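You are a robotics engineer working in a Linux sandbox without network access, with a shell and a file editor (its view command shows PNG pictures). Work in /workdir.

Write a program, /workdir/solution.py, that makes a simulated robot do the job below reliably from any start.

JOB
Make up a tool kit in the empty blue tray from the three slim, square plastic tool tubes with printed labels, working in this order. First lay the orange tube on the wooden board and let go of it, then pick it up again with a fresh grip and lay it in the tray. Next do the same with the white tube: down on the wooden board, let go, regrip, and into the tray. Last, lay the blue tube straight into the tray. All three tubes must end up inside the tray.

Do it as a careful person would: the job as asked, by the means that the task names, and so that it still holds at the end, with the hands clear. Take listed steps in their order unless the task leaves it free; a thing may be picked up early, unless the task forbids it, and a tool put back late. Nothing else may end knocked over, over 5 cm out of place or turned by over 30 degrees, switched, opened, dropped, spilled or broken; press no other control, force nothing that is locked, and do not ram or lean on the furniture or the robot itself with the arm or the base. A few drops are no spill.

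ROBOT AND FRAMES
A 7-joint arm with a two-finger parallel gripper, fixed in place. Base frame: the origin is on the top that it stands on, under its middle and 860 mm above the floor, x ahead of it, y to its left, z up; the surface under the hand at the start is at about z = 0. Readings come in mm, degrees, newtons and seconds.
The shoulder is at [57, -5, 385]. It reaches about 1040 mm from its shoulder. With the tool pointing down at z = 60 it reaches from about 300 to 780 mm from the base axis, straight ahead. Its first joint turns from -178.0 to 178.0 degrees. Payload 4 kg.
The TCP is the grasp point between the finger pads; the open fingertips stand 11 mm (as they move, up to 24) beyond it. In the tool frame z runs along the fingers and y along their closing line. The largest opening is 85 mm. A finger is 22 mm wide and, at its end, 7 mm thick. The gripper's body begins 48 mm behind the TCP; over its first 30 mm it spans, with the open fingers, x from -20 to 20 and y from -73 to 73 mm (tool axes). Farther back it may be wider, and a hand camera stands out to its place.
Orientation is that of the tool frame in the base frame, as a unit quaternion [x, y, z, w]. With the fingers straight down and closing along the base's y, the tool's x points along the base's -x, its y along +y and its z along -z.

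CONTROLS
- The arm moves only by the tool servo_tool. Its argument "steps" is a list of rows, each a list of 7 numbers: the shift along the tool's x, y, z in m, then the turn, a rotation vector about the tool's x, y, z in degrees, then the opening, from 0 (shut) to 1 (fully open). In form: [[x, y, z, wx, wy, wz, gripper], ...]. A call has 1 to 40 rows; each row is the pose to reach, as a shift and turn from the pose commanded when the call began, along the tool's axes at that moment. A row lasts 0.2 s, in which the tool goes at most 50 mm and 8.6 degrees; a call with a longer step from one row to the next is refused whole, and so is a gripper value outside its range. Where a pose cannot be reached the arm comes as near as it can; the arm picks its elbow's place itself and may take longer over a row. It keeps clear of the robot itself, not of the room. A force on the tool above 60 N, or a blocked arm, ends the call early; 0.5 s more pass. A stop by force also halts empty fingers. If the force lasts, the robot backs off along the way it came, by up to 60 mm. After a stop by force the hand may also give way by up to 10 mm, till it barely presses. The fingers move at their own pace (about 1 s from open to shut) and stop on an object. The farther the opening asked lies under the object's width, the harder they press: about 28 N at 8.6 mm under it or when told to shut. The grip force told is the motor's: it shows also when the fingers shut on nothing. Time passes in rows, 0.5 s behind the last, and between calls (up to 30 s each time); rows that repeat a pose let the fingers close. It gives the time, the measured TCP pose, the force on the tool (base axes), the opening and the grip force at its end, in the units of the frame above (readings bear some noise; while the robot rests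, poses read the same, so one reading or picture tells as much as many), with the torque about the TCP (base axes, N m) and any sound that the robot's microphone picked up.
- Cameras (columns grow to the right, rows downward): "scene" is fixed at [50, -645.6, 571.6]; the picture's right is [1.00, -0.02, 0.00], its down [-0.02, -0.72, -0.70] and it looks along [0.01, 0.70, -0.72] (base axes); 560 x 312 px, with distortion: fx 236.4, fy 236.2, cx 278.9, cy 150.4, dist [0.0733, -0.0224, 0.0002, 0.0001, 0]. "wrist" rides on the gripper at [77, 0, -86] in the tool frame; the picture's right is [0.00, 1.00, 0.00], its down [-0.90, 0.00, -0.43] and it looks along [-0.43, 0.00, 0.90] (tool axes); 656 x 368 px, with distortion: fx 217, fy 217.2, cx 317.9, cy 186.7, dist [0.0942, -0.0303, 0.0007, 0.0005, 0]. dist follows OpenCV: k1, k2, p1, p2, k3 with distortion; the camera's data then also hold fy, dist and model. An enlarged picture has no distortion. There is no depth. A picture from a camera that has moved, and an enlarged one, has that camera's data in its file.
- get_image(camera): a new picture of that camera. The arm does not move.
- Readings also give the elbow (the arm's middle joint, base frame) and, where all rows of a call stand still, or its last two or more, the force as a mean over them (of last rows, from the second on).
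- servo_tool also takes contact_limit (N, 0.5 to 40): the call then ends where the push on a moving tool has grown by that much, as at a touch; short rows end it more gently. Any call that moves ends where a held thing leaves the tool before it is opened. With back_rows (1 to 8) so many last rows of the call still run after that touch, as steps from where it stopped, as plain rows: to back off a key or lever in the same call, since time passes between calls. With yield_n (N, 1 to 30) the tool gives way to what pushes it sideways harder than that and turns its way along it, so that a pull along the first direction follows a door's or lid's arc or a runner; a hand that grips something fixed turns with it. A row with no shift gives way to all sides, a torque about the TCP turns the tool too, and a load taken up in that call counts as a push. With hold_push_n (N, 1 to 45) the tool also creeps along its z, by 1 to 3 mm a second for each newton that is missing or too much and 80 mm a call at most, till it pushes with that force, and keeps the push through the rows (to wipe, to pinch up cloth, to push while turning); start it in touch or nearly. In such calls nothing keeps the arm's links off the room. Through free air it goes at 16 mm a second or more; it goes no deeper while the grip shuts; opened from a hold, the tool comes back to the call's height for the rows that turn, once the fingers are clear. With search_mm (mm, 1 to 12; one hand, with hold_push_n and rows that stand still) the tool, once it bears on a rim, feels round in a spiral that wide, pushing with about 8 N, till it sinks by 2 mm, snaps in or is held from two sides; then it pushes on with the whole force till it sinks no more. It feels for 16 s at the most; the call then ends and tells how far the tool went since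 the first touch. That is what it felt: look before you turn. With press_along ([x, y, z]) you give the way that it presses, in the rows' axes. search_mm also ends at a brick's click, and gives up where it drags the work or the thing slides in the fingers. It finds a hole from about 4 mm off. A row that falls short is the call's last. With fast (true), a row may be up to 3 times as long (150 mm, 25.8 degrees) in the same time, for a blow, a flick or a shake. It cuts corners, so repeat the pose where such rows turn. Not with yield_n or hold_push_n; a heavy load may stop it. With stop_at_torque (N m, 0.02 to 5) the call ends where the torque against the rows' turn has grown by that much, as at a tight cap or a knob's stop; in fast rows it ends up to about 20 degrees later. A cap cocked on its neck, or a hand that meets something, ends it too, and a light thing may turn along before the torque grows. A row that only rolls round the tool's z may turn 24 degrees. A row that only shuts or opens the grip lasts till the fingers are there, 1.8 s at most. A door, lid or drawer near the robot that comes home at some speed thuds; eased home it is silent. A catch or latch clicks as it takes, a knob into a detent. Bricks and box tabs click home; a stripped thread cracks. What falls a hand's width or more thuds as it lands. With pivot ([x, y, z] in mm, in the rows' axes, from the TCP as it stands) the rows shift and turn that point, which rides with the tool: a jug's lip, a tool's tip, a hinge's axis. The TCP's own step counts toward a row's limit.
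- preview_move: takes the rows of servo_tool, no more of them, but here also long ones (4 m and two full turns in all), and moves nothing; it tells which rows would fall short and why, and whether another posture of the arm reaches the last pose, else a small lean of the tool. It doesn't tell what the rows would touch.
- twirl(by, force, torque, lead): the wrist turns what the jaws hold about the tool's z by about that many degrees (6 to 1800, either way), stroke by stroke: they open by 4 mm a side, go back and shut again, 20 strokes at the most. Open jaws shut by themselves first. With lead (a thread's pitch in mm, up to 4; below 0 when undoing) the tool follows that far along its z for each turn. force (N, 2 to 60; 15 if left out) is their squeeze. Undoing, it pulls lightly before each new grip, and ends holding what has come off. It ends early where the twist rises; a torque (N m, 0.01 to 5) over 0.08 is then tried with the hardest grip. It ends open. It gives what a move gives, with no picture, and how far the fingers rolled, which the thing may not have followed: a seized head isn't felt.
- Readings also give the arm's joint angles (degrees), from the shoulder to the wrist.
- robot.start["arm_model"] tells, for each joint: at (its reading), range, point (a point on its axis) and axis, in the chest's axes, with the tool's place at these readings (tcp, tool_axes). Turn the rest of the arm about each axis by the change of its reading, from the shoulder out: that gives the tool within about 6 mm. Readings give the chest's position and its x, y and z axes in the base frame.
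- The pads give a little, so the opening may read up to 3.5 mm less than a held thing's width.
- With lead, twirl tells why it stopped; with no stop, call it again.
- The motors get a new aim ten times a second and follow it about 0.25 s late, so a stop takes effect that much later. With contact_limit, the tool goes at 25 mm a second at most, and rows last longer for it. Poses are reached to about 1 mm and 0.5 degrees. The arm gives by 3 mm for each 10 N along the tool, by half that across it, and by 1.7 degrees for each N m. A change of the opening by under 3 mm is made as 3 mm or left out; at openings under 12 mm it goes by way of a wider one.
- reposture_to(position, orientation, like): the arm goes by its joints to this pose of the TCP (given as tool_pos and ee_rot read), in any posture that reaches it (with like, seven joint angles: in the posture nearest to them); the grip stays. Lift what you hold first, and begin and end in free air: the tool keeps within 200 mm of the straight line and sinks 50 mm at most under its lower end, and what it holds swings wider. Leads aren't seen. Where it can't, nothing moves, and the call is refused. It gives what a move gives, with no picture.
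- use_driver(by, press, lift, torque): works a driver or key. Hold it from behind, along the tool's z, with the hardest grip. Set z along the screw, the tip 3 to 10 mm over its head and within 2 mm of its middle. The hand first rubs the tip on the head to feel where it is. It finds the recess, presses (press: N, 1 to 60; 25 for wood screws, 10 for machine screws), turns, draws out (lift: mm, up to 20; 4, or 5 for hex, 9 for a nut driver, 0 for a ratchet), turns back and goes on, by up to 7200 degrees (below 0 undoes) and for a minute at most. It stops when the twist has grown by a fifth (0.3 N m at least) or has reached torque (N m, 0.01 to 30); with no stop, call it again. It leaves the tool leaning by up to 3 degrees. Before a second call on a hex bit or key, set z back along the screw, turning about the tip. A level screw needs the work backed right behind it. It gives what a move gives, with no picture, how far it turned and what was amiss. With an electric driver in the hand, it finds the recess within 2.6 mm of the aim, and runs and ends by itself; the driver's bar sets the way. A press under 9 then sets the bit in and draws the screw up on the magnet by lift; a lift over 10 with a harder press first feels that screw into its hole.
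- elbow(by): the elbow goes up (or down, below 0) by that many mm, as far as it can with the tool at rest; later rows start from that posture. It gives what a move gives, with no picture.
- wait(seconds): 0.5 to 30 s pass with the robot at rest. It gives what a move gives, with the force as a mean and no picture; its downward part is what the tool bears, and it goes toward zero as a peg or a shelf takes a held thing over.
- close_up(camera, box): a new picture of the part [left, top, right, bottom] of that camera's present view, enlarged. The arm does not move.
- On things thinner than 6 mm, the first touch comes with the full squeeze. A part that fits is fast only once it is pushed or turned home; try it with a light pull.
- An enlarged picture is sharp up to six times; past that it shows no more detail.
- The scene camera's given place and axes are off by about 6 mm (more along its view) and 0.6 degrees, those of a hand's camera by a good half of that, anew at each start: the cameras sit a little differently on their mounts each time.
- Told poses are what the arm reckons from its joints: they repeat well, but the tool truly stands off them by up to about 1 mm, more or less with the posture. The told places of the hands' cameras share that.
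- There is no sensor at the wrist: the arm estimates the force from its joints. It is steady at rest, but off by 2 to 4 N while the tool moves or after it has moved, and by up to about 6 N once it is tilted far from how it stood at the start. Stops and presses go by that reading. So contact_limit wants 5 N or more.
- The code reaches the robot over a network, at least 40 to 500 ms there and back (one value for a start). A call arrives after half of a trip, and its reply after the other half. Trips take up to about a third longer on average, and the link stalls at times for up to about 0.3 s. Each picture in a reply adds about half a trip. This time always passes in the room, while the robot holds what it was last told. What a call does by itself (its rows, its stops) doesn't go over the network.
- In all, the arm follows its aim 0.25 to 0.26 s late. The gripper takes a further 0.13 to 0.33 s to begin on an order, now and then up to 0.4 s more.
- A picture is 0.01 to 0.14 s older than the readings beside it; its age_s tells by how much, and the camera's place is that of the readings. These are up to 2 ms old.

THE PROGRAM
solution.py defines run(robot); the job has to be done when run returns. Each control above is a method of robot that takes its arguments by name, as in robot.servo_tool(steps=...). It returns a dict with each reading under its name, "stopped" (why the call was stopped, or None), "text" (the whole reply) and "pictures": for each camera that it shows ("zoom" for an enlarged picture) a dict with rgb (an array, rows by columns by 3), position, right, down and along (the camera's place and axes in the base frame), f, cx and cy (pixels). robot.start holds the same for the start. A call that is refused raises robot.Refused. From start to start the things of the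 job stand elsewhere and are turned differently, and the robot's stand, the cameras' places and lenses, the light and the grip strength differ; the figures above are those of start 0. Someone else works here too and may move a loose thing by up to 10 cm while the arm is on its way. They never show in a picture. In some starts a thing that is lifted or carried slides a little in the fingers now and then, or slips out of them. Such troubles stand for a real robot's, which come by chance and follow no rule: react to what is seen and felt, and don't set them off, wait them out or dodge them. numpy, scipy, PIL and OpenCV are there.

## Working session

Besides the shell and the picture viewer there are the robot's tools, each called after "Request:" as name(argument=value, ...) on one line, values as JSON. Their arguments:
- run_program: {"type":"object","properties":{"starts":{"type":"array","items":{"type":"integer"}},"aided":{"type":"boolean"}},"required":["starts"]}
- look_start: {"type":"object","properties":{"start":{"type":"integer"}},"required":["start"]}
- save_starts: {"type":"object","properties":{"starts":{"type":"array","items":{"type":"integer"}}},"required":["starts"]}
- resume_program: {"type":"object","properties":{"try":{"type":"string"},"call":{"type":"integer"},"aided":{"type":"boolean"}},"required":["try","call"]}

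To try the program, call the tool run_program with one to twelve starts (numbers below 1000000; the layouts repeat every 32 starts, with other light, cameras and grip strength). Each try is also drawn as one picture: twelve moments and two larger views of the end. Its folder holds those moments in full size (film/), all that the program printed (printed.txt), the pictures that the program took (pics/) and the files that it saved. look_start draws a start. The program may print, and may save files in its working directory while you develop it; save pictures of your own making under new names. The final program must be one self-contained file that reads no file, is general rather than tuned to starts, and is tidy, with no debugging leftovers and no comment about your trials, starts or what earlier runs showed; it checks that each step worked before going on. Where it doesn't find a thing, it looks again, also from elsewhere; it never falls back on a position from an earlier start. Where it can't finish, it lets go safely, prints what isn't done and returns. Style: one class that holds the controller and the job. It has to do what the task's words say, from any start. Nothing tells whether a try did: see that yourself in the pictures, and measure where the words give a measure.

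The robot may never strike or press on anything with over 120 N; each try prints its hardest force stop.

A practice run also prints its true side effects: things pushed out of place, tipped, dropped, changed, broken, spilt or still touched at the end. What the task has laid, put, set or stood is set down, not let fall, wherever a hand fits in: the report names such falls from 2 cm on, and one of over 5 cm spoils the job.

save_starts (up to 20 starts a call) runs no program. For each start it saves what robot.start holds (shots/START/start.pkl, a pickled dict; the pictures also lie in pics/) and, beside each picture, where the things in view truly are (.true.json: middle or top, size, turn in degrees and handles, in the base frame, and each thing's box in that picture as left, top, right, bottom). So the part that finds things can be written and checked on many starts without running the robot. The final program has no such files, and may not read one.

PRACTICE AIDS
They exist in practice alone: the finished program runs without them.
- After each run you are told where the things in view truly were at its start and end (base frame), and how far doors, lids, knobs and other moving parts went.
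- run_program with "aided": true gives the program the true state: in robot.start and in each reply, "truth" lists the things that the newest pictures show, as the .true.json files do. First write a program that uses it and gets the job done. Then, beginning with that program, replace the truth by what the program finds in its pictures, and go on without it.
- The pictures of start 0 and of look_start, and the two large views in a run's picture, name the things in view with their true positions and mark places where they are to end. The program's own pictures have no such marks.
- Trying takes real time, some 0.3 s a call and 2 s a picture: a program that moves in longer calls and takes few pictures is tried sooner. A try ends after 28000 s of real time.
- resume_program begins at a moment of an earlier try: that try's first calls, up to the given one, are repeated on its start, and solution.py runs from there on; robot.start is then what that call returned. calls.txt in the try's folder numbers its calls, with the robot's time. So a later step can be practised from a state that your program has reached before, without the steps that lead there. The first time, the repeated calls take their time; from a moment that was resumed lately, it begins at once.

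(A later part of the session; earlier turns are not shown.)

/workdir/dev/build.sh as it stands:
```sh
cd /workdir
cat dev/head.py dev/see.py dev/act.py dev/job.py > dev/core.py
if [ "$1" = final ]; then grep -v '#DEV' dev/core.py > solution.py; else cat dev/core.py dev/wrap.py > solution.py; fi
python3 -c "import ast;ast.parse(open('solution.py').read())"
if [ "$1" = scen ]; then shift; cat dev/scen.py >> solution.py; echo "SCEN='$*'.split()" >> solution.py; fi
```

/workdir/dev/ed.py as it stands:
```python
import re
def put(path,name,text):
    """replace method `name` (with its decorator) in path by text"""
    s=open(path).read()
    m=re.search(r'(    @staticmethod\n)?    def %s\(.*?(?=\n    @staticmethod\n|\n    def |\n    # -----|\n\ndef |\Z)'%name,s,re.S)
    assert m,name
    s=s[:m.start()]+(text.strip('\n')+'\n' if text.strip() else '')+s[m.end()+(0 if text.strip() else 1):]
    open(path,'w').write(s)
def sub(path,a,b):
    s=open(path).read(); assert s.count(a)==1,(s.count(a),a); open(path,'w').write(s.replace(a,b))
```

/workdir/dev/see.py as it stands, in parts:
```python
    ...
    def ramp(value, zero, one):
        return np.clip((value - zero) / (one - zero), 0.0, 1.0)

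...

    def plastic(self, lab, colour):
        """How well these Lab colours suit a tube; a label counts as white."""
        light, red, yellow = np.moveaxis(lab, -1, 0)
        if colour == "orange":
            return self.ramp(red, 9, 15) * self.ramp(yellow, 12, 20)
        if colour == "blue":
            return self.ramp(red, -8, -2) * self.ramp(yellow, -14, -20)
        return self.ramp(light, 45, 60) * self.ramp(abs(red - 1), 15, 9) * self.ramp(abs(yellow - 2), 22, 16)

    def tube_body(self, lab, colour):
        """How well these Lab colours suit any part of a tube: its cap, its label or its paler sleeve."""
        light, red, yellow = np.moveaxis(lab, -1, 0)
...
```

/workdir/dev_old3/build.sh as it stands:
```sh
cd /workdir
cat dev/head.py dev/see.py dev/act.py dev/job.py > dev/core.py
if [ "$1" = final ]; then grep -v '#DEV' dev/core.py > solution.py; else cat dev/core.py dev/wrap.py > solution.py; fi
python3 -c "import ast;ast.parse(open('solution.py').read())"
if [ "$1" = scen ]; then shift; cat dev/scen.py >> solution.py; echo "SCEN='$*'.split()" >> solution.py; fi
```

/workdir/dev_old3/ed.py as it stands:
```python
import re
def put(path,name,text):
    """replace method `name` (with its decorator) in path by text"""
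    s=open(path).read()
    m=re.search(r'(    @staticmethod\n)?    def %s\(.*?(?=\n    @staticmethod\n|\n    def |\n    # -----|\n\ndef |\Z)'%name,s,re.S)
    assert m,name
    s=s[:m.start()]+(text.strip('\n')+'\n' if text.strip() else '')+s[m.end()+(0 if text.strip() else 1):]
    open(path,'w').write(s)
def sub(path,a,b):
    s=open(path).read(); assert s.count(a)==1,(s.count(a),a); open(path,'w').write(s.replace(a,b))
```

```bash
cd /workdir; cat > /tmp/e10.py <<'EOF'
import sys; sys.path.insert(0,'dev')
from ed import put, sub
put('dev/see.py','plastic','''
    def plastic(self, lab, colour):
        """How well these Lab colours suit a tube's cap; a label counts as white."""
        light, red, yellow = np.moveaxis(lab, -1, 0)
        bluish = self.ramp(yellow + 0.1 * light, -9, -15)
        if colour == "orange":
            return self.ramp(red, 9, 15) * self.ramp(yellow, 12, 20)
        if colour == "blue":
            return self.ramp(red, -8, -2) * bluish
        return self.ramp(light, 45, 60) * self.ramp(abs(red - 1), 15, 9) * self.ramp(yellow, 24, 18) * (1 - bluish)
''')
EOF
python3 /tmp/e10.py; sh dev/build.sh; CAST=0.06 timeout 3000 python3 dev/t9.py '01[78]_*' '009_*' > /tmp/t9.out; cut -c1-170 /tmp/t9.out
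```

```text
ROLLED orange [0.88, 0.91, 0.95, 0.97, 0.97, 0.97, 0.97, 0.98, 0.99, 0.99, 0.99, 0.99, 0.99, 0.99]
ROLLED white [0.69, 0.75, 0.76, 0.76, 0.77, 0.77, 0.77, 0.78, 0.78, 0.78, 0.78, 0.78, 0.8, 0.8]
ROLLED blue [0.54, 0.8, 0.84, 0.89, 0.9, 0.94, 0.99, 0.99, 0.99, 0.99]
near orange 179 true [0.   0.67 0.75 0.96] false [0.33 0.54 0.74]
near white 171 true [0.   0.71 0.76 0.86] false [0.27 0.52 0.74]
near blue 138 true [0.49 0.79 0.88 0.96] false [0.42 0.64 0.79]
far orange 136 true [-1.   -1.    0.    0.88] false [0.35 0.53 0.7 ]
far white 76 true [-1.    0.    0.61  0.74] false [0.27 0.42 0.45]
far blue 96 true [-1.    0.51  0.82  0.91] false [0.42 0.56 0.75]
T 009_36:23 white 0.00  [586. 359.  13.]
T 017_53:14 orange 0.00  [655. 355.  13.]
T 009_53:25 blue 0.49 [0.41 0.87 0.34 0.95 0.94 0.94 1.   0.  ] [650. 255.  13.]
T 017_38:45 blue 0.54 [0.32 0.74 0.9  0.93 0.61 0.96 1.   0.  ] [598. 312.  13.]
T 009_32:11 orange 0.61 [0.45 1.   0.79 0.78 0.7  0.52 1.   0.  ] [349.  42.  39.]
T 009_38:27 blue 0.62 [0.42 0.93 0.96 0.49 0.93 0.94 1.   0.  ] [595. 355.  13.]
T 018_38:14 orange 0.63 [0.47 1.   0.5  0.82 0.79 0.93 1.   0.  ] [403.  82.  39.]
T 009_32:9 orange 0.63 [0.47 1.   0.84 0.85 0.75 0.52 1.   0.  ] [349.  42.  39.]
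T 018_38:12 orange 0.64 [0.43 1.   0.6  0.83 0.83 0.58 1.   0.  ] [404.  82.  39.]
T 009_33:6 orange -1.00  [441. 325.   9.]
T 009_38:5 orange -1.00  [463. 368.   9.]
T 009_38:6 orange -1.00  [463. 368.   9.]
T 009_44:6 orange -1.00  [435. 366.   9.]
F 017_66:14 blue 0.75 [0.49 0.94 0.86 0.97 0.88 0.91 1.   0.  ] [636. 335.  55.] [ 582. -296.    9.] -1.00
F 009_38:0 orange 0.70 [0.45 1.   0.64 0.76 0.84 0.79 1.   0.  ] [466. 358.   9.] [463. 368.   9.] -1.00
F 018_66:18 blue 0.65 [0.62 1.   0.73 0.54 0.98 0.77 1.   0.  ] [622. 358.  13.] [ 582. -296.    9.] -1.00
F 018_38:56 white 0.57 [0.9  0.95 0.86 0.99 0.85 0.43 1.   0.  ] [744. 476.   9.] [ 284. -289.    9.] -1.00
F 009_36:23 blue 0.56 [0.31 0.83 0.64 0.95 0.8  0.6  1.   0.  ] [566. 375.  13.] [581. 358.  31.] 0.48
F 017_69:20 white 0.56 [0.72 0.9  0.85 0.7  0.99 0.49 1.   0.  ] [738. 434.   9.] [ 413. -339.    9.] -1.00
F 017_69:32 blue 0.56 [0.33 1.   0.58 0.69 0.93 0.84 1.   0.33] [579. 490.  13.] [ 555. -239.    9.] -1.00
F 009_37:4 blue 0.55 [0.46 0.91 0.72 0.88 0.94 0.73 1.   0.44] [580. 486.  13.] [ 555. -239.    9.] -1.00
F 009_38:24 orange 0.55 [0.35 0.82 0.85 0.66 0.73 0.61 1.   0.  ] [621. 319.  13.] [681. 353.  13.] -1.00
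```

Request:
run_program(starts=[107,109,110,111,113,114,115,116,118,120,121,122], aided=true)

```text
start 107: the program ran to its end; ended at 247 s after 130 calls; force stops 0; side effects: none; picture: runs/019_start107/film.png
truly, at the start (base frame, mm): tool tube middle [462.0, 418.0, 9.0], turned 87.0 degrees; wooden board top [400.0, 85.0, 30.0], turned 0.0 degrees; blue parts tray top [597.0, 403.0, 4.0], turned -178.0 degrees; tool tube middle [408.0, -286.0, 9.0], turned 118.0 degrees; tool tube middle [627.0, -200.0, 9.0], turned -53.0 degrees; anodised end cover middle [510.0, 85.0, 41.0], turned 12.0 degrees; wooden board middle [400.0, 85.0, 15.0], turned 3.0 degrees; lid middle [320.0, 400.0, 284.0], turned 50.0 degrees; steel flange middle [300.0, 115.0, 46.0], turned 0.0 degrees; water bottle middle [320.0, 400.0, 144.0], turned 50.0 degrees; parts tray middle [597.0, 403.0, 18.0], turned -178.0 degrees; lid middle [230.0, 380.0, 284.0], turned 0.0 degrees; lid middle [325.0, 495.0, 284.0], turned 150.0 degrees; water bottle middle [230.0, 380.0, 144.0], turned 0.0 degrees; water bottle middle [325.0, 495.0, 144.0], turned 150.0 degrees; lid middle [230.0, 475.0, 284.0], turned 100.0 degrees
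truly, at the end (base frame, mm): tool tube middle [623.0, 370.0, 13.0], turned 92.0 degrees; wooden board top [400.0, 85.0, 30.0], turned 0.0 degrees; blue parts tray top [597.0, 403.0, 4.0], turned -178.0 degrees; tool tube middle [575.0, 356.0, 13.0], turned 106.0 degrees; tool tube middle [579.0, 449.0, 13.0], turned -74.0 degrees; parts tray middle [597.0, 403.0, 18.0], turned -178.0 degrees; lid middle [320.0, 400.0, 284.0], turned 50.0 degrees; lid middle [325.0, 495.0, 284.0], turned 150.0 degrees; water bottle middle [320.0, 400.0, 144.0], turned 50.0 degrees; water bottle middle [325.0, 495.0, 144.0], turned 150.0 degrees; lid middle [230.0, 475.0, 284.0], turned 100.0 degrees; lid middle [230.0, 380.0, 284.0], turned 0.0 degrees; water bottle middle [230.0, 475.0, 144.0], turned 100.0 degrees; water bottle middle [230.0, 380.0, 144.0], turned 0.0 degrees; anodised end cover middle [510.0, 85.0, 41.0], turned 12.0 degrees; wooden board middle [400.0, 85.0, 15.0], turned 3.0 degrees
truly, parts that move: spray bottle trigger turns from 0 (shut) to 20 (open) degrees: -0 at the start, -0 to -0 on the way, -0 at the end; workbench end cabinet top drawer slides from 0 (shut) to 410 (open) mm: 0 at the start, 0 to 0 on the way, 0 at the end; workbench end cabinet second drawer slides from 0 (shut) to 410 (open) mm: 0 at the start, 0 to 0 on the way, 0 at the end; workbench end cabinet third drawer slides from 0 (shut) to 410 (open) mm: 0 at the start, 0 to 0 on the way, 0 at the end
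The orange, the white and the blue tube lie in the tray.
SLIP 57 |   56.9 >> search_tube [orange] | ..2

start 109: the program ran to its end; ended at 259 s after 132 calls; force stops 0; side effects: none; picture: runs/019_start109/film.png
truly, at the start (base frame, mm): tool tube middle [427.0, 300.0, 9.0], turned 90.0 degrees; wooden board top [367.0, 50.0, 30.0], turned 0.0 degrees; blue parts tray top [625.0, 337.0, 4.0], turned 76.0 degrees; tool tube middle [376.0, -288.0, 9.0], turned -100.0 degrees; tool tube middle [512.0, -171.0, 9.0], turned -168.0 degrees; lid middle [230.0, 475.0, 284.0], turned 100.0 degrees; lid middle [325.0, 495.0, 284.0], turned 150.0 degrees; lid middle [320.0, 400.0, 284.0], turned 50.0 degrees; lid middle [230.0, 380.0, 284.0], turned 0.0 degrees; water bottle middle [230.0, 475.0, 144.0], turned 100.0 degrees; water bottle middle [325.0, 495.0, 144.0], turned 150.0 degrees; water bottle middle [320.0, 400.0, 144.0], turned 50.0 degrees; water bottle middle [230.0, 380.0, 144.0], turned 0.0 degrees; lid middle [-30.0, 450.0, 284.0], turned -160.0 degrees; aluminium block middle [70.0, 350.0, 20.0], turned 95.0 degrees; water bottle middle [-30.0, 450.0, 144.0], turned -160.0 degrees
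truly, at the end (base frame, mm): tool tube middle [675.0, 349.0, 13.0], turned -14.0 degrees; wooden board top [367.0, 50.0, 30.0], turned 0.0 degrees; blue parts tray top [625.0, 337.0, 4.0], turned 76.0 degrees; tool tube middle [578.0, 331.0, 13.0], turned 1.0 degrees; tool tube middle [664.0, 303.0, 13.0], turned -179.0 degrees; parts tray middle [625.0, 337.0, 18.0], turned 76.0 degrees; lid middle [320.0, 400.0, 284.0], turned 50.0 degrees; water bottle middle [320.0, 400.0, 144.0], turned 50.0 degrees; lid middle [325.0, 495.0, 284.0], turned 150.0 degrees; water bottle middle [325.0, 495.0, 144.0], turned 150.0 degrees; anodised end cover middle [477.0, 50.0, 41.0], turned 12.0 degrees; water bottle middle [230.0, 380.0, 144.0], turned 0.0 degrees; water bottle middle [230.0, 475.0, 144.0], turned 100.0 degrees; wooden board middle [367.0, 50.0, 15.0], turned 3.0 degrees
truly, parts that move: spray bottle trigger turns from 0 (shut) to 20 (open) degrees: -0 at the start, -0 to -0 on the way, -0 at the end; workbench end cabinet top drawer slides from 0 (shut) to 410 (open) mm: 0 at the start, 0 to 0 on the way, 0 at the end; workbench end cabinet second drawer slides from 0 (shut) to 410 (open) mm: 0 at the start, 0 to 0 on the way, 0 at the end; workbench end cabinet third drawer slides from 0 (shut) to 410 (open) mm: 0 at the start, 0 to 0 on the way, 0 at the end
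The orange, the white and the blue tube lie in the tray.
  64.0 >> search_tube [orange] | ..1

start 110: the program ran to its end; ended at 218 s after 112 calls; force stops 0; side effects: none; picture: runs/019_start110/film.png
truly, at the start (base frame, mm): tool tube middle [613.0, 238.0, 9.0], turned -96.0 degrees; wooden board top [400.0, -41.0, 30.0], turned 0.0 degrees; blue parts tray top [568.0, 433.0, 4.0], turned -116.0 degrees; tool tube middle [359.0, -303.0, 9.0], turned -89.0 degrees; tool tube middle [632.0, -252.0, 9.0], turned 31.0 degrees; lid middle [320.0, 400.0, 284.0], turned 50.0 degrees; lid middle [325.0, 495.0, 284.0], turned 150.0 degrees; water bottle middle [320.0, 400.0, 144.0], turned 50.0 degrees; water bottle middle [230.0, 380.0, 144.0], turned 0.0 degrees; water bottle middle [325.0, 495.0, 144.0], turned 150.0 degrees; parts tray middle [568.0, 433.0, 18.0], turned -116.0 degrees; water bottle middle [230.0, 475.0, 144.0], turned 100.0 degrees; anodised end cover middle [510.0, -41.0, 41.0], turned 12.0 degrees; steel flange middle [300.0, -11.0, 46.0], turned 0.0 degrees; wooden board middle [400.0, -41.0, 15.0], turned 3.0 degrees
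truly, at the end (base frame, mm): tool tube middle [555.0, 467.0, 13.0], turned -26.0 degrees; wooden board top [400.0, -41.0, 30.0], turned 0.0 degrees; blue parts tray top [568.0, 433.0, 4.0], turned -116.0 degrees; tool tube middle [601.0, 396.0, 13.0], turned -41.0 degrees; tool tube middle [514.0, 434.0, 13.0], turned 139.0 degrees; parts tray middle [568.0, 433.0, 18.0], turned -116.0 degrees; water bottle middle [320.0, 400.0, 144.0], turned 50.0 degrees; water bottle middle [325.0, 495.0, 144.0], turned 150.0 degrees; water bottle middle [230.0, 380.0, 144.0], turned 0.0 degrees
truly, parts that move: workbench end cabinet third drawer slides from 0 (shut) to 410 (open) mm: 0 at the start, 0 to 0 on the way, 0 at the end; workbench end cabinet second drawer slides from 0 (shut) to 410 (open) mm: 0 at the start, 0 to 0 on the way, 0 at the end
The orange, the white and the blue tube lie in the tray.
..0

start 111: the program ran to its end; ended at 234 s after 117 calls; force stops 0; side effects: none; picture: runs/019_start111/film.png
truly, at the start (base frame, mm): tool tube middle [430.0, 290.0, 9.0], turned -36.0 degrees; wooden board top [350.0, -9.0, 30.0], turned 0.0 degrees; blue parts tray top [594.0, 374.0, 4.0], turned -13.0 degrees; tool tube middle [324.0, -297.0, 9.0], turned -109.0 degrees; tool tube middle [478.0, -243.0, 9.0], turned -59.0 degrees; anodised end cover middle [460.0, -9.0, 41.0], turned 12.0 degrees; wooden board middle [350.0, -9.0, 15.0], turned 3.0 degrees; steel flange middle [250.0, 21.0, 46.0], turned 0.0 degrees; parts tray middle [594.0, 374.0, 18.0], turned -13.0 degrees
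truly, at the end (base frame, mm): tool tube middle [561.0, 335.0, 13.0], turned 77.0 degrees; wooden board top [350.0, -9.0, 30.0], turned 0.0 degrees; blue parts tray top [594.0, 374.0, 4.0], turned -13.0 degrees; tool tube middle [622.0, 415.0, 13.0], turned 62.0 degrees; tool tube middle [609.0, 329.0, 13.0], turned 62.0 degrees; parts tray middle [594.0, 374.0, 18.0], turned -13.0 degrees; lid middle [270.0, 400.0, 284.0], turned 50.0 degrees; water bottle middle [270.0, 400.0, 144.0], turned 50.0 degrees; water bottle middle [275.0, 495.0, 144.0], turned 150.0 degrees; water bottle middle [180.0, 380.0, 144.0], turned 0.0 degrees; anodised end cover middle [460.0, -9.0, 41.0], turned 12.0 degrees; water bottle middle [180.0, 475.0, 144.0], turned 100.0 degrees
truly, parts that move: workbench end cabinet top drawer slides from 0 (shut) to 410 (open) mm: 0 at the start, 0 to 0 on the way, 0 at the end; workbench end cabinet second drawer slides from 0 (shut) to 410 (open) mm: 0 at the start, 0 to 0 on the way, 0 at the end; workbench end cabinet third drawer slides from 0 (shut) to 410 (open) mm: 0 at the start, 0 to 0 on the way, 0 at the end
The orange, the white and the blue tube lie in the tray.
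..0

start 113: the program ran to its end; ended at 219 s after 118 calls; force stops 0; side effects: none; picture: runs/019_start113/film.png
truly, at the start (base frame, mm): tool tube middle [371.0, 217.0, 9.0], turned 18.0 degrees; wooden board top [350.0, -10.0, 30.0], turned 0.0 degrees; blue parts tray top [545.0, 394.0, 4.0], turned -89.0 degrees; tool tube middle [318.0, -296.0, 9.0], turned 165.0 degrees; tool tube middle [483.0, -255.0, 9.0], turned -18.0 degrees; anodised end cover middle [460.0, -10.0, 41.0], turned 12.0 degrees; wooden board middle [350.0, -10.0, 15.0], turned 3.0 degrees; steel flange middle [250.0, 20.0, 46.0], turned 0.0 degrees; parts tray middle [545.0, 394.0, 18.0], turned -89.0 degrees; water bottle middle [270.0, 400.0, 144.0], turned 50.0 degrees; water bottle middle [180.0, 380.0, 144.0], turned 0.0 degrees
truly, at the end (base frame, mm): tool tube middle [499.0, 370.0, 13.0], turned 1.0 degrees; wooden board top [350.0, -10.0, 30.0], turned 0.0 degrees; blue parts tray top [545.0, 394.0, 4.0], turned -89.0 degrees; tool tube middle [590.0, 414.0, 13.0], turned -165.0 degrees; tool tube middle [493.0, 418.0, 13.0], turned 16.0 degrees; parts tray middle [545.0, 394.0, 18.0], turned -89.0 degrees; water bottle middle [270.0, 400.0, 144.0], turned 50.0 degrees; water bottle middle [275.0, 495.0, 144.0], turned 150.0 degrees; water bottle middle [180.0, 380.0, 144.0], turned 0.0 degrees; water bottle middle [180.0, 475.0, 144.0], turned 100.0 degrees; anodised end cover middle [460.0, -10.0, 41.0], turned 12.0 degrees
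truly, parts that move: workbench end cabinet third drawer slides from 0 (shut) to 410 (open) mm: 0 at the start, 0 to 0 on the way, 0 at the end
The orange, the white and the blue tube lie in the tray.
 211.0 >> search_tube [blue] | ..1

start 114: the program ran to its end; ended at 340 s after 178 calls; force stops 0; side effects: none; picture: runs/019_start114/film.png
truly, at the start (base frame, mm): tool tube middle [558.0, 206.0, 9.0], turned -8.0 degrees; wooden board top [400.0, 12.0, 30.0], turned 0.0 degrees; blue parts tray top [619.0, 382.0, 4.0], turned -163.0 degrees; tool tube middle [358.0, -294.0, 9.0], turned -40.0 degrees; tool tube middle [711.0, -178.0, 9.0], turned -82.0 degrees; lid middle [320.0, 400.0, 284.0], turned 50.0 degrees; water bottle middle [320.0, 400.0, 144.0], turned 50.0 degrees; parts tray middle [619.0, 382.0, 18.0], turned -163.0 degrees; lid middle [325.0, 495.0, 284.0], turned 150.0 degrees; anodised end cover middle [510.0, 12.0, 41.0], turned 12.0 degrees; water bottle middle [325.0, 495.0, 144.0], turned 150.0 degrees; water bottle middle [230.0, 380.0, 144.0], turned 0.0 degrees; wooden board middle [400.0, 12.0, 15.0], turned 3.0 degrees; steel flange middle [300.0, 42.0, 46.0], turned 0.0 degrees; water bottle middle [230.0, 475.0, 144.0], turned 100.0 degrees
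truly, at the end (base frame, mm): tool tube middle [654.0, 354.0, 13.0], turned -73.0 degrees; wooden board top [400.0, 12.0, 30.0], turned 0.0 degrees; blue parts tray top [619.0, 382.0, 4.0], turned -163.0 degrees; tool tube middle [588.0, 421.0, 13.0], turned 122.0 degrees; tool tube middle [607.0, 336.0, 13.0], turned -58.0 degrees; parts tray middle [619.0, 382.0, 18.0], turned -163.0 degrees; water bottle middle [320.0, 400.0, 144.0], turned 50.0 degrees; water bottle middle [325.0, 495.0, 144.0], turned 150.0 degrees; anodised end cover middle [510.0, 12.0, 41.0], turned 12.0 degrees; water bottle middle [230.0, 380.0, 144.0], turned 0.0 degrees; water bottle middle [230.0, 475.0, 144.0], turned 100.0 degrees
truly, parts that move: spray bottle trigger turns from 0 (shut) to 20 (open) degrees: -0 at the start, -0 to -0 on the way, -0 at the end; workbench end cabinet top drawer slides from 0 (shut) to 410 (open) mm: 0 at the start, 0 to 0 on the way, 0 at the end; workbench end cabinet second drawer slides from 0 (shut) to 410 (open) mm: 0 at the start, 0 to 0 on the way, 0 at the end; workbench end cabinet third drawer slides from 0 (shut) to 410 (open) mm: 0 at the start, 0 to 0 on the way, 0 at the end
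The orange, the white and the blue tube lie in the tray.
   2.4 >> search_slab [board] |   63.6 >> search_tube [orange] | SLIP 90 |   89.9 >> search_tube [orange] | SLIP 128 |  128.3 >> search_tube [orange] | ..8 |  292.6 >> search_tube [blue]

start 115: the program ran to its end; ended at 215 s after 116 calls; force stops 0; side effects: none; picture: runs/019_start115/film.png
truly, at the start (base frame, mm): tool tube middle [422.0, 300.0, 9.0], turned 90.0 degrees; wooden board top [362.0, 50.0, 30.0], turned 0.0 degrees; blue parts tray top [598.0, 410.0, 4.0], turned 40.0 degrees; tool tube middle [391.0, -284.0, 9.0], turned 59.0 degrees; tool tube middle [506.0, -173.0, 9.0], turned -179.0 degrees; lid middle [320.0, 400.0, 284.0], turned 50.0 degrees; lid middle [325.0, 495.0, 284.0], turned 150.0 degrees; lid middle [230.0, 380.0, 284.0], turned 0.0 degrees; water bottle middle [320.0, 400.0, 144.0], turned 50.0 degrees; water bottle middle [325.0, 495.0, 144.0], turned 150.0 degrees; water bottle middle [230.0, 380.0, 144.0], turned 0.0 degrees; water bottle middle [230.0, 475.0, 144.0], turned 100.0 degrees; parts tray middle [598.0, 410.0, 18.0], turned 40.0 degrees; anodised end cover middle [472.0, 50.0, 41.0], turned 12.0 degrees; steel flange middle [262.0, 80.0, 46.0], turned 0.0 degrees; wooden board middle [362.0, 50.0, 15.0], turned 3.0 degrees
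truly, at the end (base frame, mm): tool tube middle [632.0, 408.0, 13.0], turned 130.0 degrees; wooden board top [362.0, 50.0, 30.0], turned 0.0 degrees; blue parts tray top [598.0, 410.0, 4.0], turned 40.0 degrees; tool tube middle [554.0, 434.0, 13.0], turned 145.0 degrees; tool tube middle [607.0, 361.0, 13.0], turned -35.0 degrees; parts tray middle [598.0, 410.0, 18.0], turned 40.0 degrees; water bottle middle [320.0, 400.0, 144.0], turned 50.0 degrees; water bottle middle [325.0, 495.0, 144.0], turned 150.0 degrees; water bottle middle [230.0, 380.0, 144.0], turned 0.0 degrees; lid middle [230.0, 475.0, 284.0], turned 100.0 degrees; anodised end cover middle [472.0, 50.0, 41.0], turned 12.0 degrees; water bottle middle [230.0, 475.0, 144.0], turned 100.0 degrees
truly, parts that move: spray bottle trigger turns from 0 (shut) to 20 (open) degrees: -0 at the start, -0 to -0 on the way, -0 at the end; workbench end cabinet third drawer slides from 0 (shut) to 410 (open) mm: 0 at the start, 0 to 0 on the way, 0 at the end
The orange, the white and the blue tube lie in the tray.
..0

start 116: the program ran to its end; ended at 369 s after 179 calls; force stops 0; side effects: none; picture: runs/019_start116/film.png
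truly, at the start (base frame, mm): tool tube middle [467.0, 243.0, 9.0], turned -88.0 degrees; wooden board top [400.0, -45.0, 30.0], turned 0.0 degrees; blue parts tray top [637.0, 395.0, 4.0], turned -175.0 degrees; tool tube middle [400.0, -285.0, 9.0], turned 0.0 degrees; tool tube middle [518.0, -286.0, 9.0], turned -106.0 degrees; lid middle [320.0, 400.0, 284.0], turned 50.0 degrees; water bottle middle [320.0, 400.0, 144.0], turned 50.0 degrees; water bottle middle [230.0, 380.0, 144.0], turned 0.0 degrees; water bottle middle [325.0, 495.0, 144.0], turned 150.0 degrees; water bottle middle [230.0, 475.0, 144.0], turned 100.0 degrees; parts tray middle [637.0, 395.0, 18.0], turned -175.0 degrees; anodised end cover middle [510.0, -45.0, 41.0], turned 12.0 degrees; steel flange middle [300.0, -15.0, 46.0], turned 0.0 degrees; wooden board middle [400.0, -45.0, 15.0], turned 3.0 degrees
truly, at the end (base frame, mm): tool tube middle [666.0, 361.0, 13.0], turned -84.0 degrees; wooden board top [400.0, -45.0, 30.0], turned 0.0 degrees; blue parts tray top [637.0, 395.0, 4.0], turned -175.0 degrees; tool tube middle [616.0, 350.0, 13.0], turned 111.0 degrees; tool tube middle [616.0, 441.0, 13.0], turned 110.0 degrees; parts tray middle [637.0, 395.0, 18.0], turned -175.0 degrees; lid middle [320.0, 400.0, 284.0], turned 50.0 degrees; water bottle middle [320.0, 400.0, 144.0], turned 50.0 degrees; water bottle middle [325.0, 495.0, 144.0], turned 150.0 degrees; water bottle middle [230.0, 380.0, 144.0], turned 0.0 degrees; water bottle middle [230.0, 475.0, 144.0], turned 100.0 degrees
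truly, parts that move: workbench end cabinet top drawer slides from 0 (shut) to 410 (open) mm: 0 at the start, 0 to 0 on the way, 0 at the end; workbench end cabinet second drawer slides from 0 (shut) to 410 (open) mm: 0 at the start, 0 to 0 on the way, 0 at the end; workbench end cabinet third drawer slides from 0 (shut) to 410 (open) mm: 0 at the start, 0 to 0 on the way, 0 at the end
The orange, the white and the blue tube lie in the tray.
SLIP 106 |  105.7 >> search_tube [orange] | SLIP 133 |  133.2 >> search_tube [orange] |  213.5 >> search_tube [white] | SLIP 240 | ..7 |  240.4 >> search_tube [white]

start 118: the program ran to its end; ended at 213 s after 113 calls; force stops 0; side effects: none; picture: runs/019_start118/film.png
truly, at the start (base frame, mm): tool tube middle [439.0, 167.0, 9.0], turned 178.0 degrees; wooden board top [400.0, -26.0, 30.0], turned 0.0 degrees; blue parts tray top [626.0, 408.0, 4.0], turned -91.0 degrees; tool tube middle [327.0, -284.0, 9.0], turned 132.0 degrees; tool tube middle [667.0, -275.0, 9.0], turned 124.0 degrees; anodised end cover middle [510.0, -26.0, 41.0], turned 12.0 degrees; wooden board middle [400.0, -26.0, 15.0], turned 3.0 degrees; steel flange middle [300.0, 4.0, 46.0], turned 0.0 degrees
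truly, at the end (base frame, mm): tool tube middle [599.0, 433.0, 13.0], turned 179.0 degrees; wooden board top [400.0, -26.0, 30.0], turned 0.0 degrees; blue parts tray top [626.0, 408.0, 4.0], turned -91.0 degrees; tool tube middle [585.0, 384.0, 13.0], turned 164.0 degrees; tool tube middle [673.0, 389.0, 13.0], turned 164.0 degrees; parts tray middle [626.0, 408.0, 18.0], turned -91.0 degrees; lid middle [320.0, 400.0, 284.0], turned 50.0 degrees; lid middle [325.0, 495.0, 284.0], turned 150.0 degrees; water bottle middle [320.0, 400.0, 144.0], turned 50.0 degrees; water bottle middle [325.0, 495.0, 144.0], turned 150.0 degrees; lid middle [230.0, 380.0, 284.0], turned 0.0 degrees; lid middle [230.0, 475.0, 284.0], turned 100.0 degrees; water bottle middle [230.0, 380.0, 144.0], turned 0.0 degrees; water bottle middle [230.0, 475.0, 144.0], turned 100.0 degrees
truly, parts that move: workbench end cabinet second drawer slides from 0 (shut) to 410 (open) mm: 0 at the start, 0 to 0 on the way, 0 at the end; workbench end cabinet third drawer slides from 0 (shut) to 410 (open) mm: 0 at the start, 0 to 0 on the way, 0 at the end
The orange, the white and the blue tube lie in the tray.
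..0

start 120: the program ran to its end; ended at 224 s after 129 calls; force stops 0; side effects: none; picture: runs/019_start120/film.png
truly, at the start (base frame, mm): tool tube middle [403.0, 208.0, 9.0], turned -133.0 degrees; wooden board top [400.0, -5.0, 30.0], turned 0.0 degrees; blue parts tray top [605.0, 339.0, 4.0], turned -13.0 degrees; tool tube middle [387.0, -296.0, 9.0], turned 39.0 degrees; tool tube middle [645.0, -252.0, 9.0], turned 4.0 degrees; anodised end cover middle [510.0, -5.0, 41.0], turned 12.0 degrees; wooden board middle [400.0, -5.0, 15.0], turned 3.0 degrees; steel flange middle [300.0, 25.0, 46.0], turned 0.0 degrees
truly, at the end (base frame, mm): tool tube middle [622.0, 308.0, 13.0], turned -103.0 degrees; wooden board top [400.0, -5.0, 30.0], turned 0.0 degrees; blue parts tray top [605.0, 339.0, 4.0], turned -13.0 degrees; tool tube middle [571.0, 303.0, 13.0], turned 91.0 degrees; tool tube middle [599.0, 389.0, 13.0], turned 91.0 degrees; parts tray middle [605.0, 339.0, 18.0], turned -13.0 degrees; lid middle [320.0, 400.0, 284.0], turned 50.0 degrees; water bottle middle [320.0, 400.0, 144.0], turned 50.0 degrees; lid middle [325.0, 495.0, 284.0], turned 150.0 degrees; water bottle middle [325.0, 495.0, 144.0], turned 150.0 degrees; anodised end cover middle [510.0, -5.0, 41.0], turned 12.0 degrees; lid middle [230.0, 380.0, 284.0], turned 0.0 degrees; water bottle middle [230.0, 380.0, 144.0], turned 0.0 degrees; lid middle [230.0, 475.0, 284.0], turned 100.0 degrees; water bottle middle [230.0, 475.0, 144.0], turned 100.0 degrees; wooden board middle [400.0, -5.0, 15.0], turned 3.0 degrees
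truly, parts that move: workbench end cabinet second drawer slides from 0 (shut) to 410 (open) mm: 0 at the start, 0 to 0 on the way, 0 at the end; workbench end cabinet third drawer slides from 0 (shut) to 410 (open) mm: 0 at the start, 0 to 0 on the way, 0 at the end
The orange, the white and the blue tube lie in the tray.
SLIP 116 |  115.8 >> search_tube [white] | ..2

start 121: the program ran to its end; ended at 308 s after 160 calls; force stops 0; side effects: none; picture: runs/019_start121/film.png
truly, at the start (base frame, mm): tool tube middle [477.0, 334.0, 9.0], turned -100.0 degrees; wooden board top [368.0, 50.0, 30.0], turned 0.0 degrees; blue parts tray top [586.0, 343.0, 4.0], turned -177.0 degrees; tool tube middle [375.0, -254.0, 9.0], turned 21.0 degrees; tool tube middle [495.0, -145.0, 9.0], turned -167.0 degrees; anodised end cover middle [478.0, 50.0, 41.0], turned 12.0 degrees; wooden board middle [368.0, 50.0, 15.0], turned 3.0 degrees; steel flange middle [268.0, 80.0, 46.0], turned 0.0 degrees; parts tray middle [586.0, 343.0, 18.0], turned -177.0 degrees
truly, at the end (base frame, mm): tool tube middle [562.0, 317.0, 13.0], turned -87.0 degrees; wooden board top [368.0, 50.0, 30.0], turned 0.0 degrees; blue parts tray top [586.0, 343.0, 4.0], turned -177.0 degrees; tool tube middle [613.0, 301.0, 13.0], turned 78.0 degrees; tool tube middle [602.0, 394.0, 13.0], turned -103.0 degrees; parts tray middle [586.0, 343.0, 18.0], turned -177.0 degrees; lid middle [320.0, 400.0, 284.0], turned 50.0 degrees; water bottle middle [320.0, 400.0, 144.0], turned 50.0 degrees; lid middle [325.0, 495.0, 284.0], turned 150.0 degrees; water bottle middle [325.0, 495.0, 144.0], turned 150.0 degrees; anodised end cover middle [478.0, 50.0, 41.0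], turned 12.0 degrees; lid middle [230.0, 380.0, 284.0], turned 0.0 degrees; water bottle middle [230.0, 380.0, 144.0], turned 0.0 degrees; lid middle [230.0, 475.0, 284.0], turned 100.0 degrees; wooden board middle [368.0, 50.0, 15.0], turned 3.0 degrees; water bottle middle [230.0, 475.0, 144.0], turned 100.0 degrees
truly, parts that move: spray bottle trigger turns from 0 (shut) to 20 (open) degrees: -0 at the start, -0 to -0 on the way, -0 at the end
The orange, the white and the blue tube lie in the tray.
SLIP 64 |   64.1 >> search_tube [orange] | SLIP 124 |  123.6 >> search_tube [orange] | SLIP 185 |  185.3 >> search_tube [white] | ..6

start 122: the program ran to its end; ended at 204 s after 110 calls; force stops 0; side effects: none; picture: runs/019_start122/film.png
truly, at the start (base frame, mm): tool tube middle [370.0, 282.0, 9.0], turned -143.0 degrees; wooden board top [349.0, 50.0, 30.0], turned 0.0 degrees; blue parts tray top [632.0, 402.0, 4.0], turned 3.0 degrees; tool tube middle [355.0, -212.0, 9.0], turned 107.0 degrees; tool tube middle [650.0, -91.0, 9.0], turned -88.0 degrees; anodised end cover middle [459.0, 50.0, 41.0], turned 12.0 degrees; wooden board middle [349.0, 50.0, 15.0], turned 3.0 degrees; steel flange middle [249.0, 80.0, 46.0], turned 0.0 degrees; lid middle [320.0, 400.0, 284.0], turned 50.0 degrees; water bottle middle [320.0, 400.0, 144.0], turned 50.0 degrees; parts tray middle [632.0, 402.0, 18.0], turned 3.0 degrees
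truly, at the end (base frame, mm): tool tube middle [657.0, 370.0, 13.0], turned -87.0 degrees; wooden board top [349.0, 50.0, 30.0], turned 0.0 degrees; blue parts tray top [632.0, 402.0, 4.0], turned 3.0 degrees; tool tube middle [611.0, 357.0, 13.0], turned -71.0 degrees; tool tube middle [612.0, 446.0, 13.0], turned 109.0 degrees; parts tray middle [632.0, 402.0, 18.0], turned 3.0 degrees; lid middle [320.0, 400.0, 284.0], turned 50.0 degrees; water bottle middle [320.0, 400.0, 144.0], turned 50.0 degrees; water bottle middle [325.0, 495.0, 144.0], turned 150.0 degrees; water bottle middle [230.0, 475.0, 144.0], turned 100.0 degrees; water bottle middle [230.0, 380.0, 144.0], turned 0.0 degrees; anodised end cover middle [459.0, 50.0, 41.0], turned 12.0 degrees
truly, parts that move: spray bottle trigger turns from 0 (shut) to 20 (open) degrees: -0 at the start, -0 to -0 on the way, -0 at the end; workbench end cabinet third drawer slides from 0 (shut) to 410 (open) mm: 0 at the start, 0 to 0 on the way, 0 at the end
The orange, the white and the blue tube lie in the tray.
..0
```

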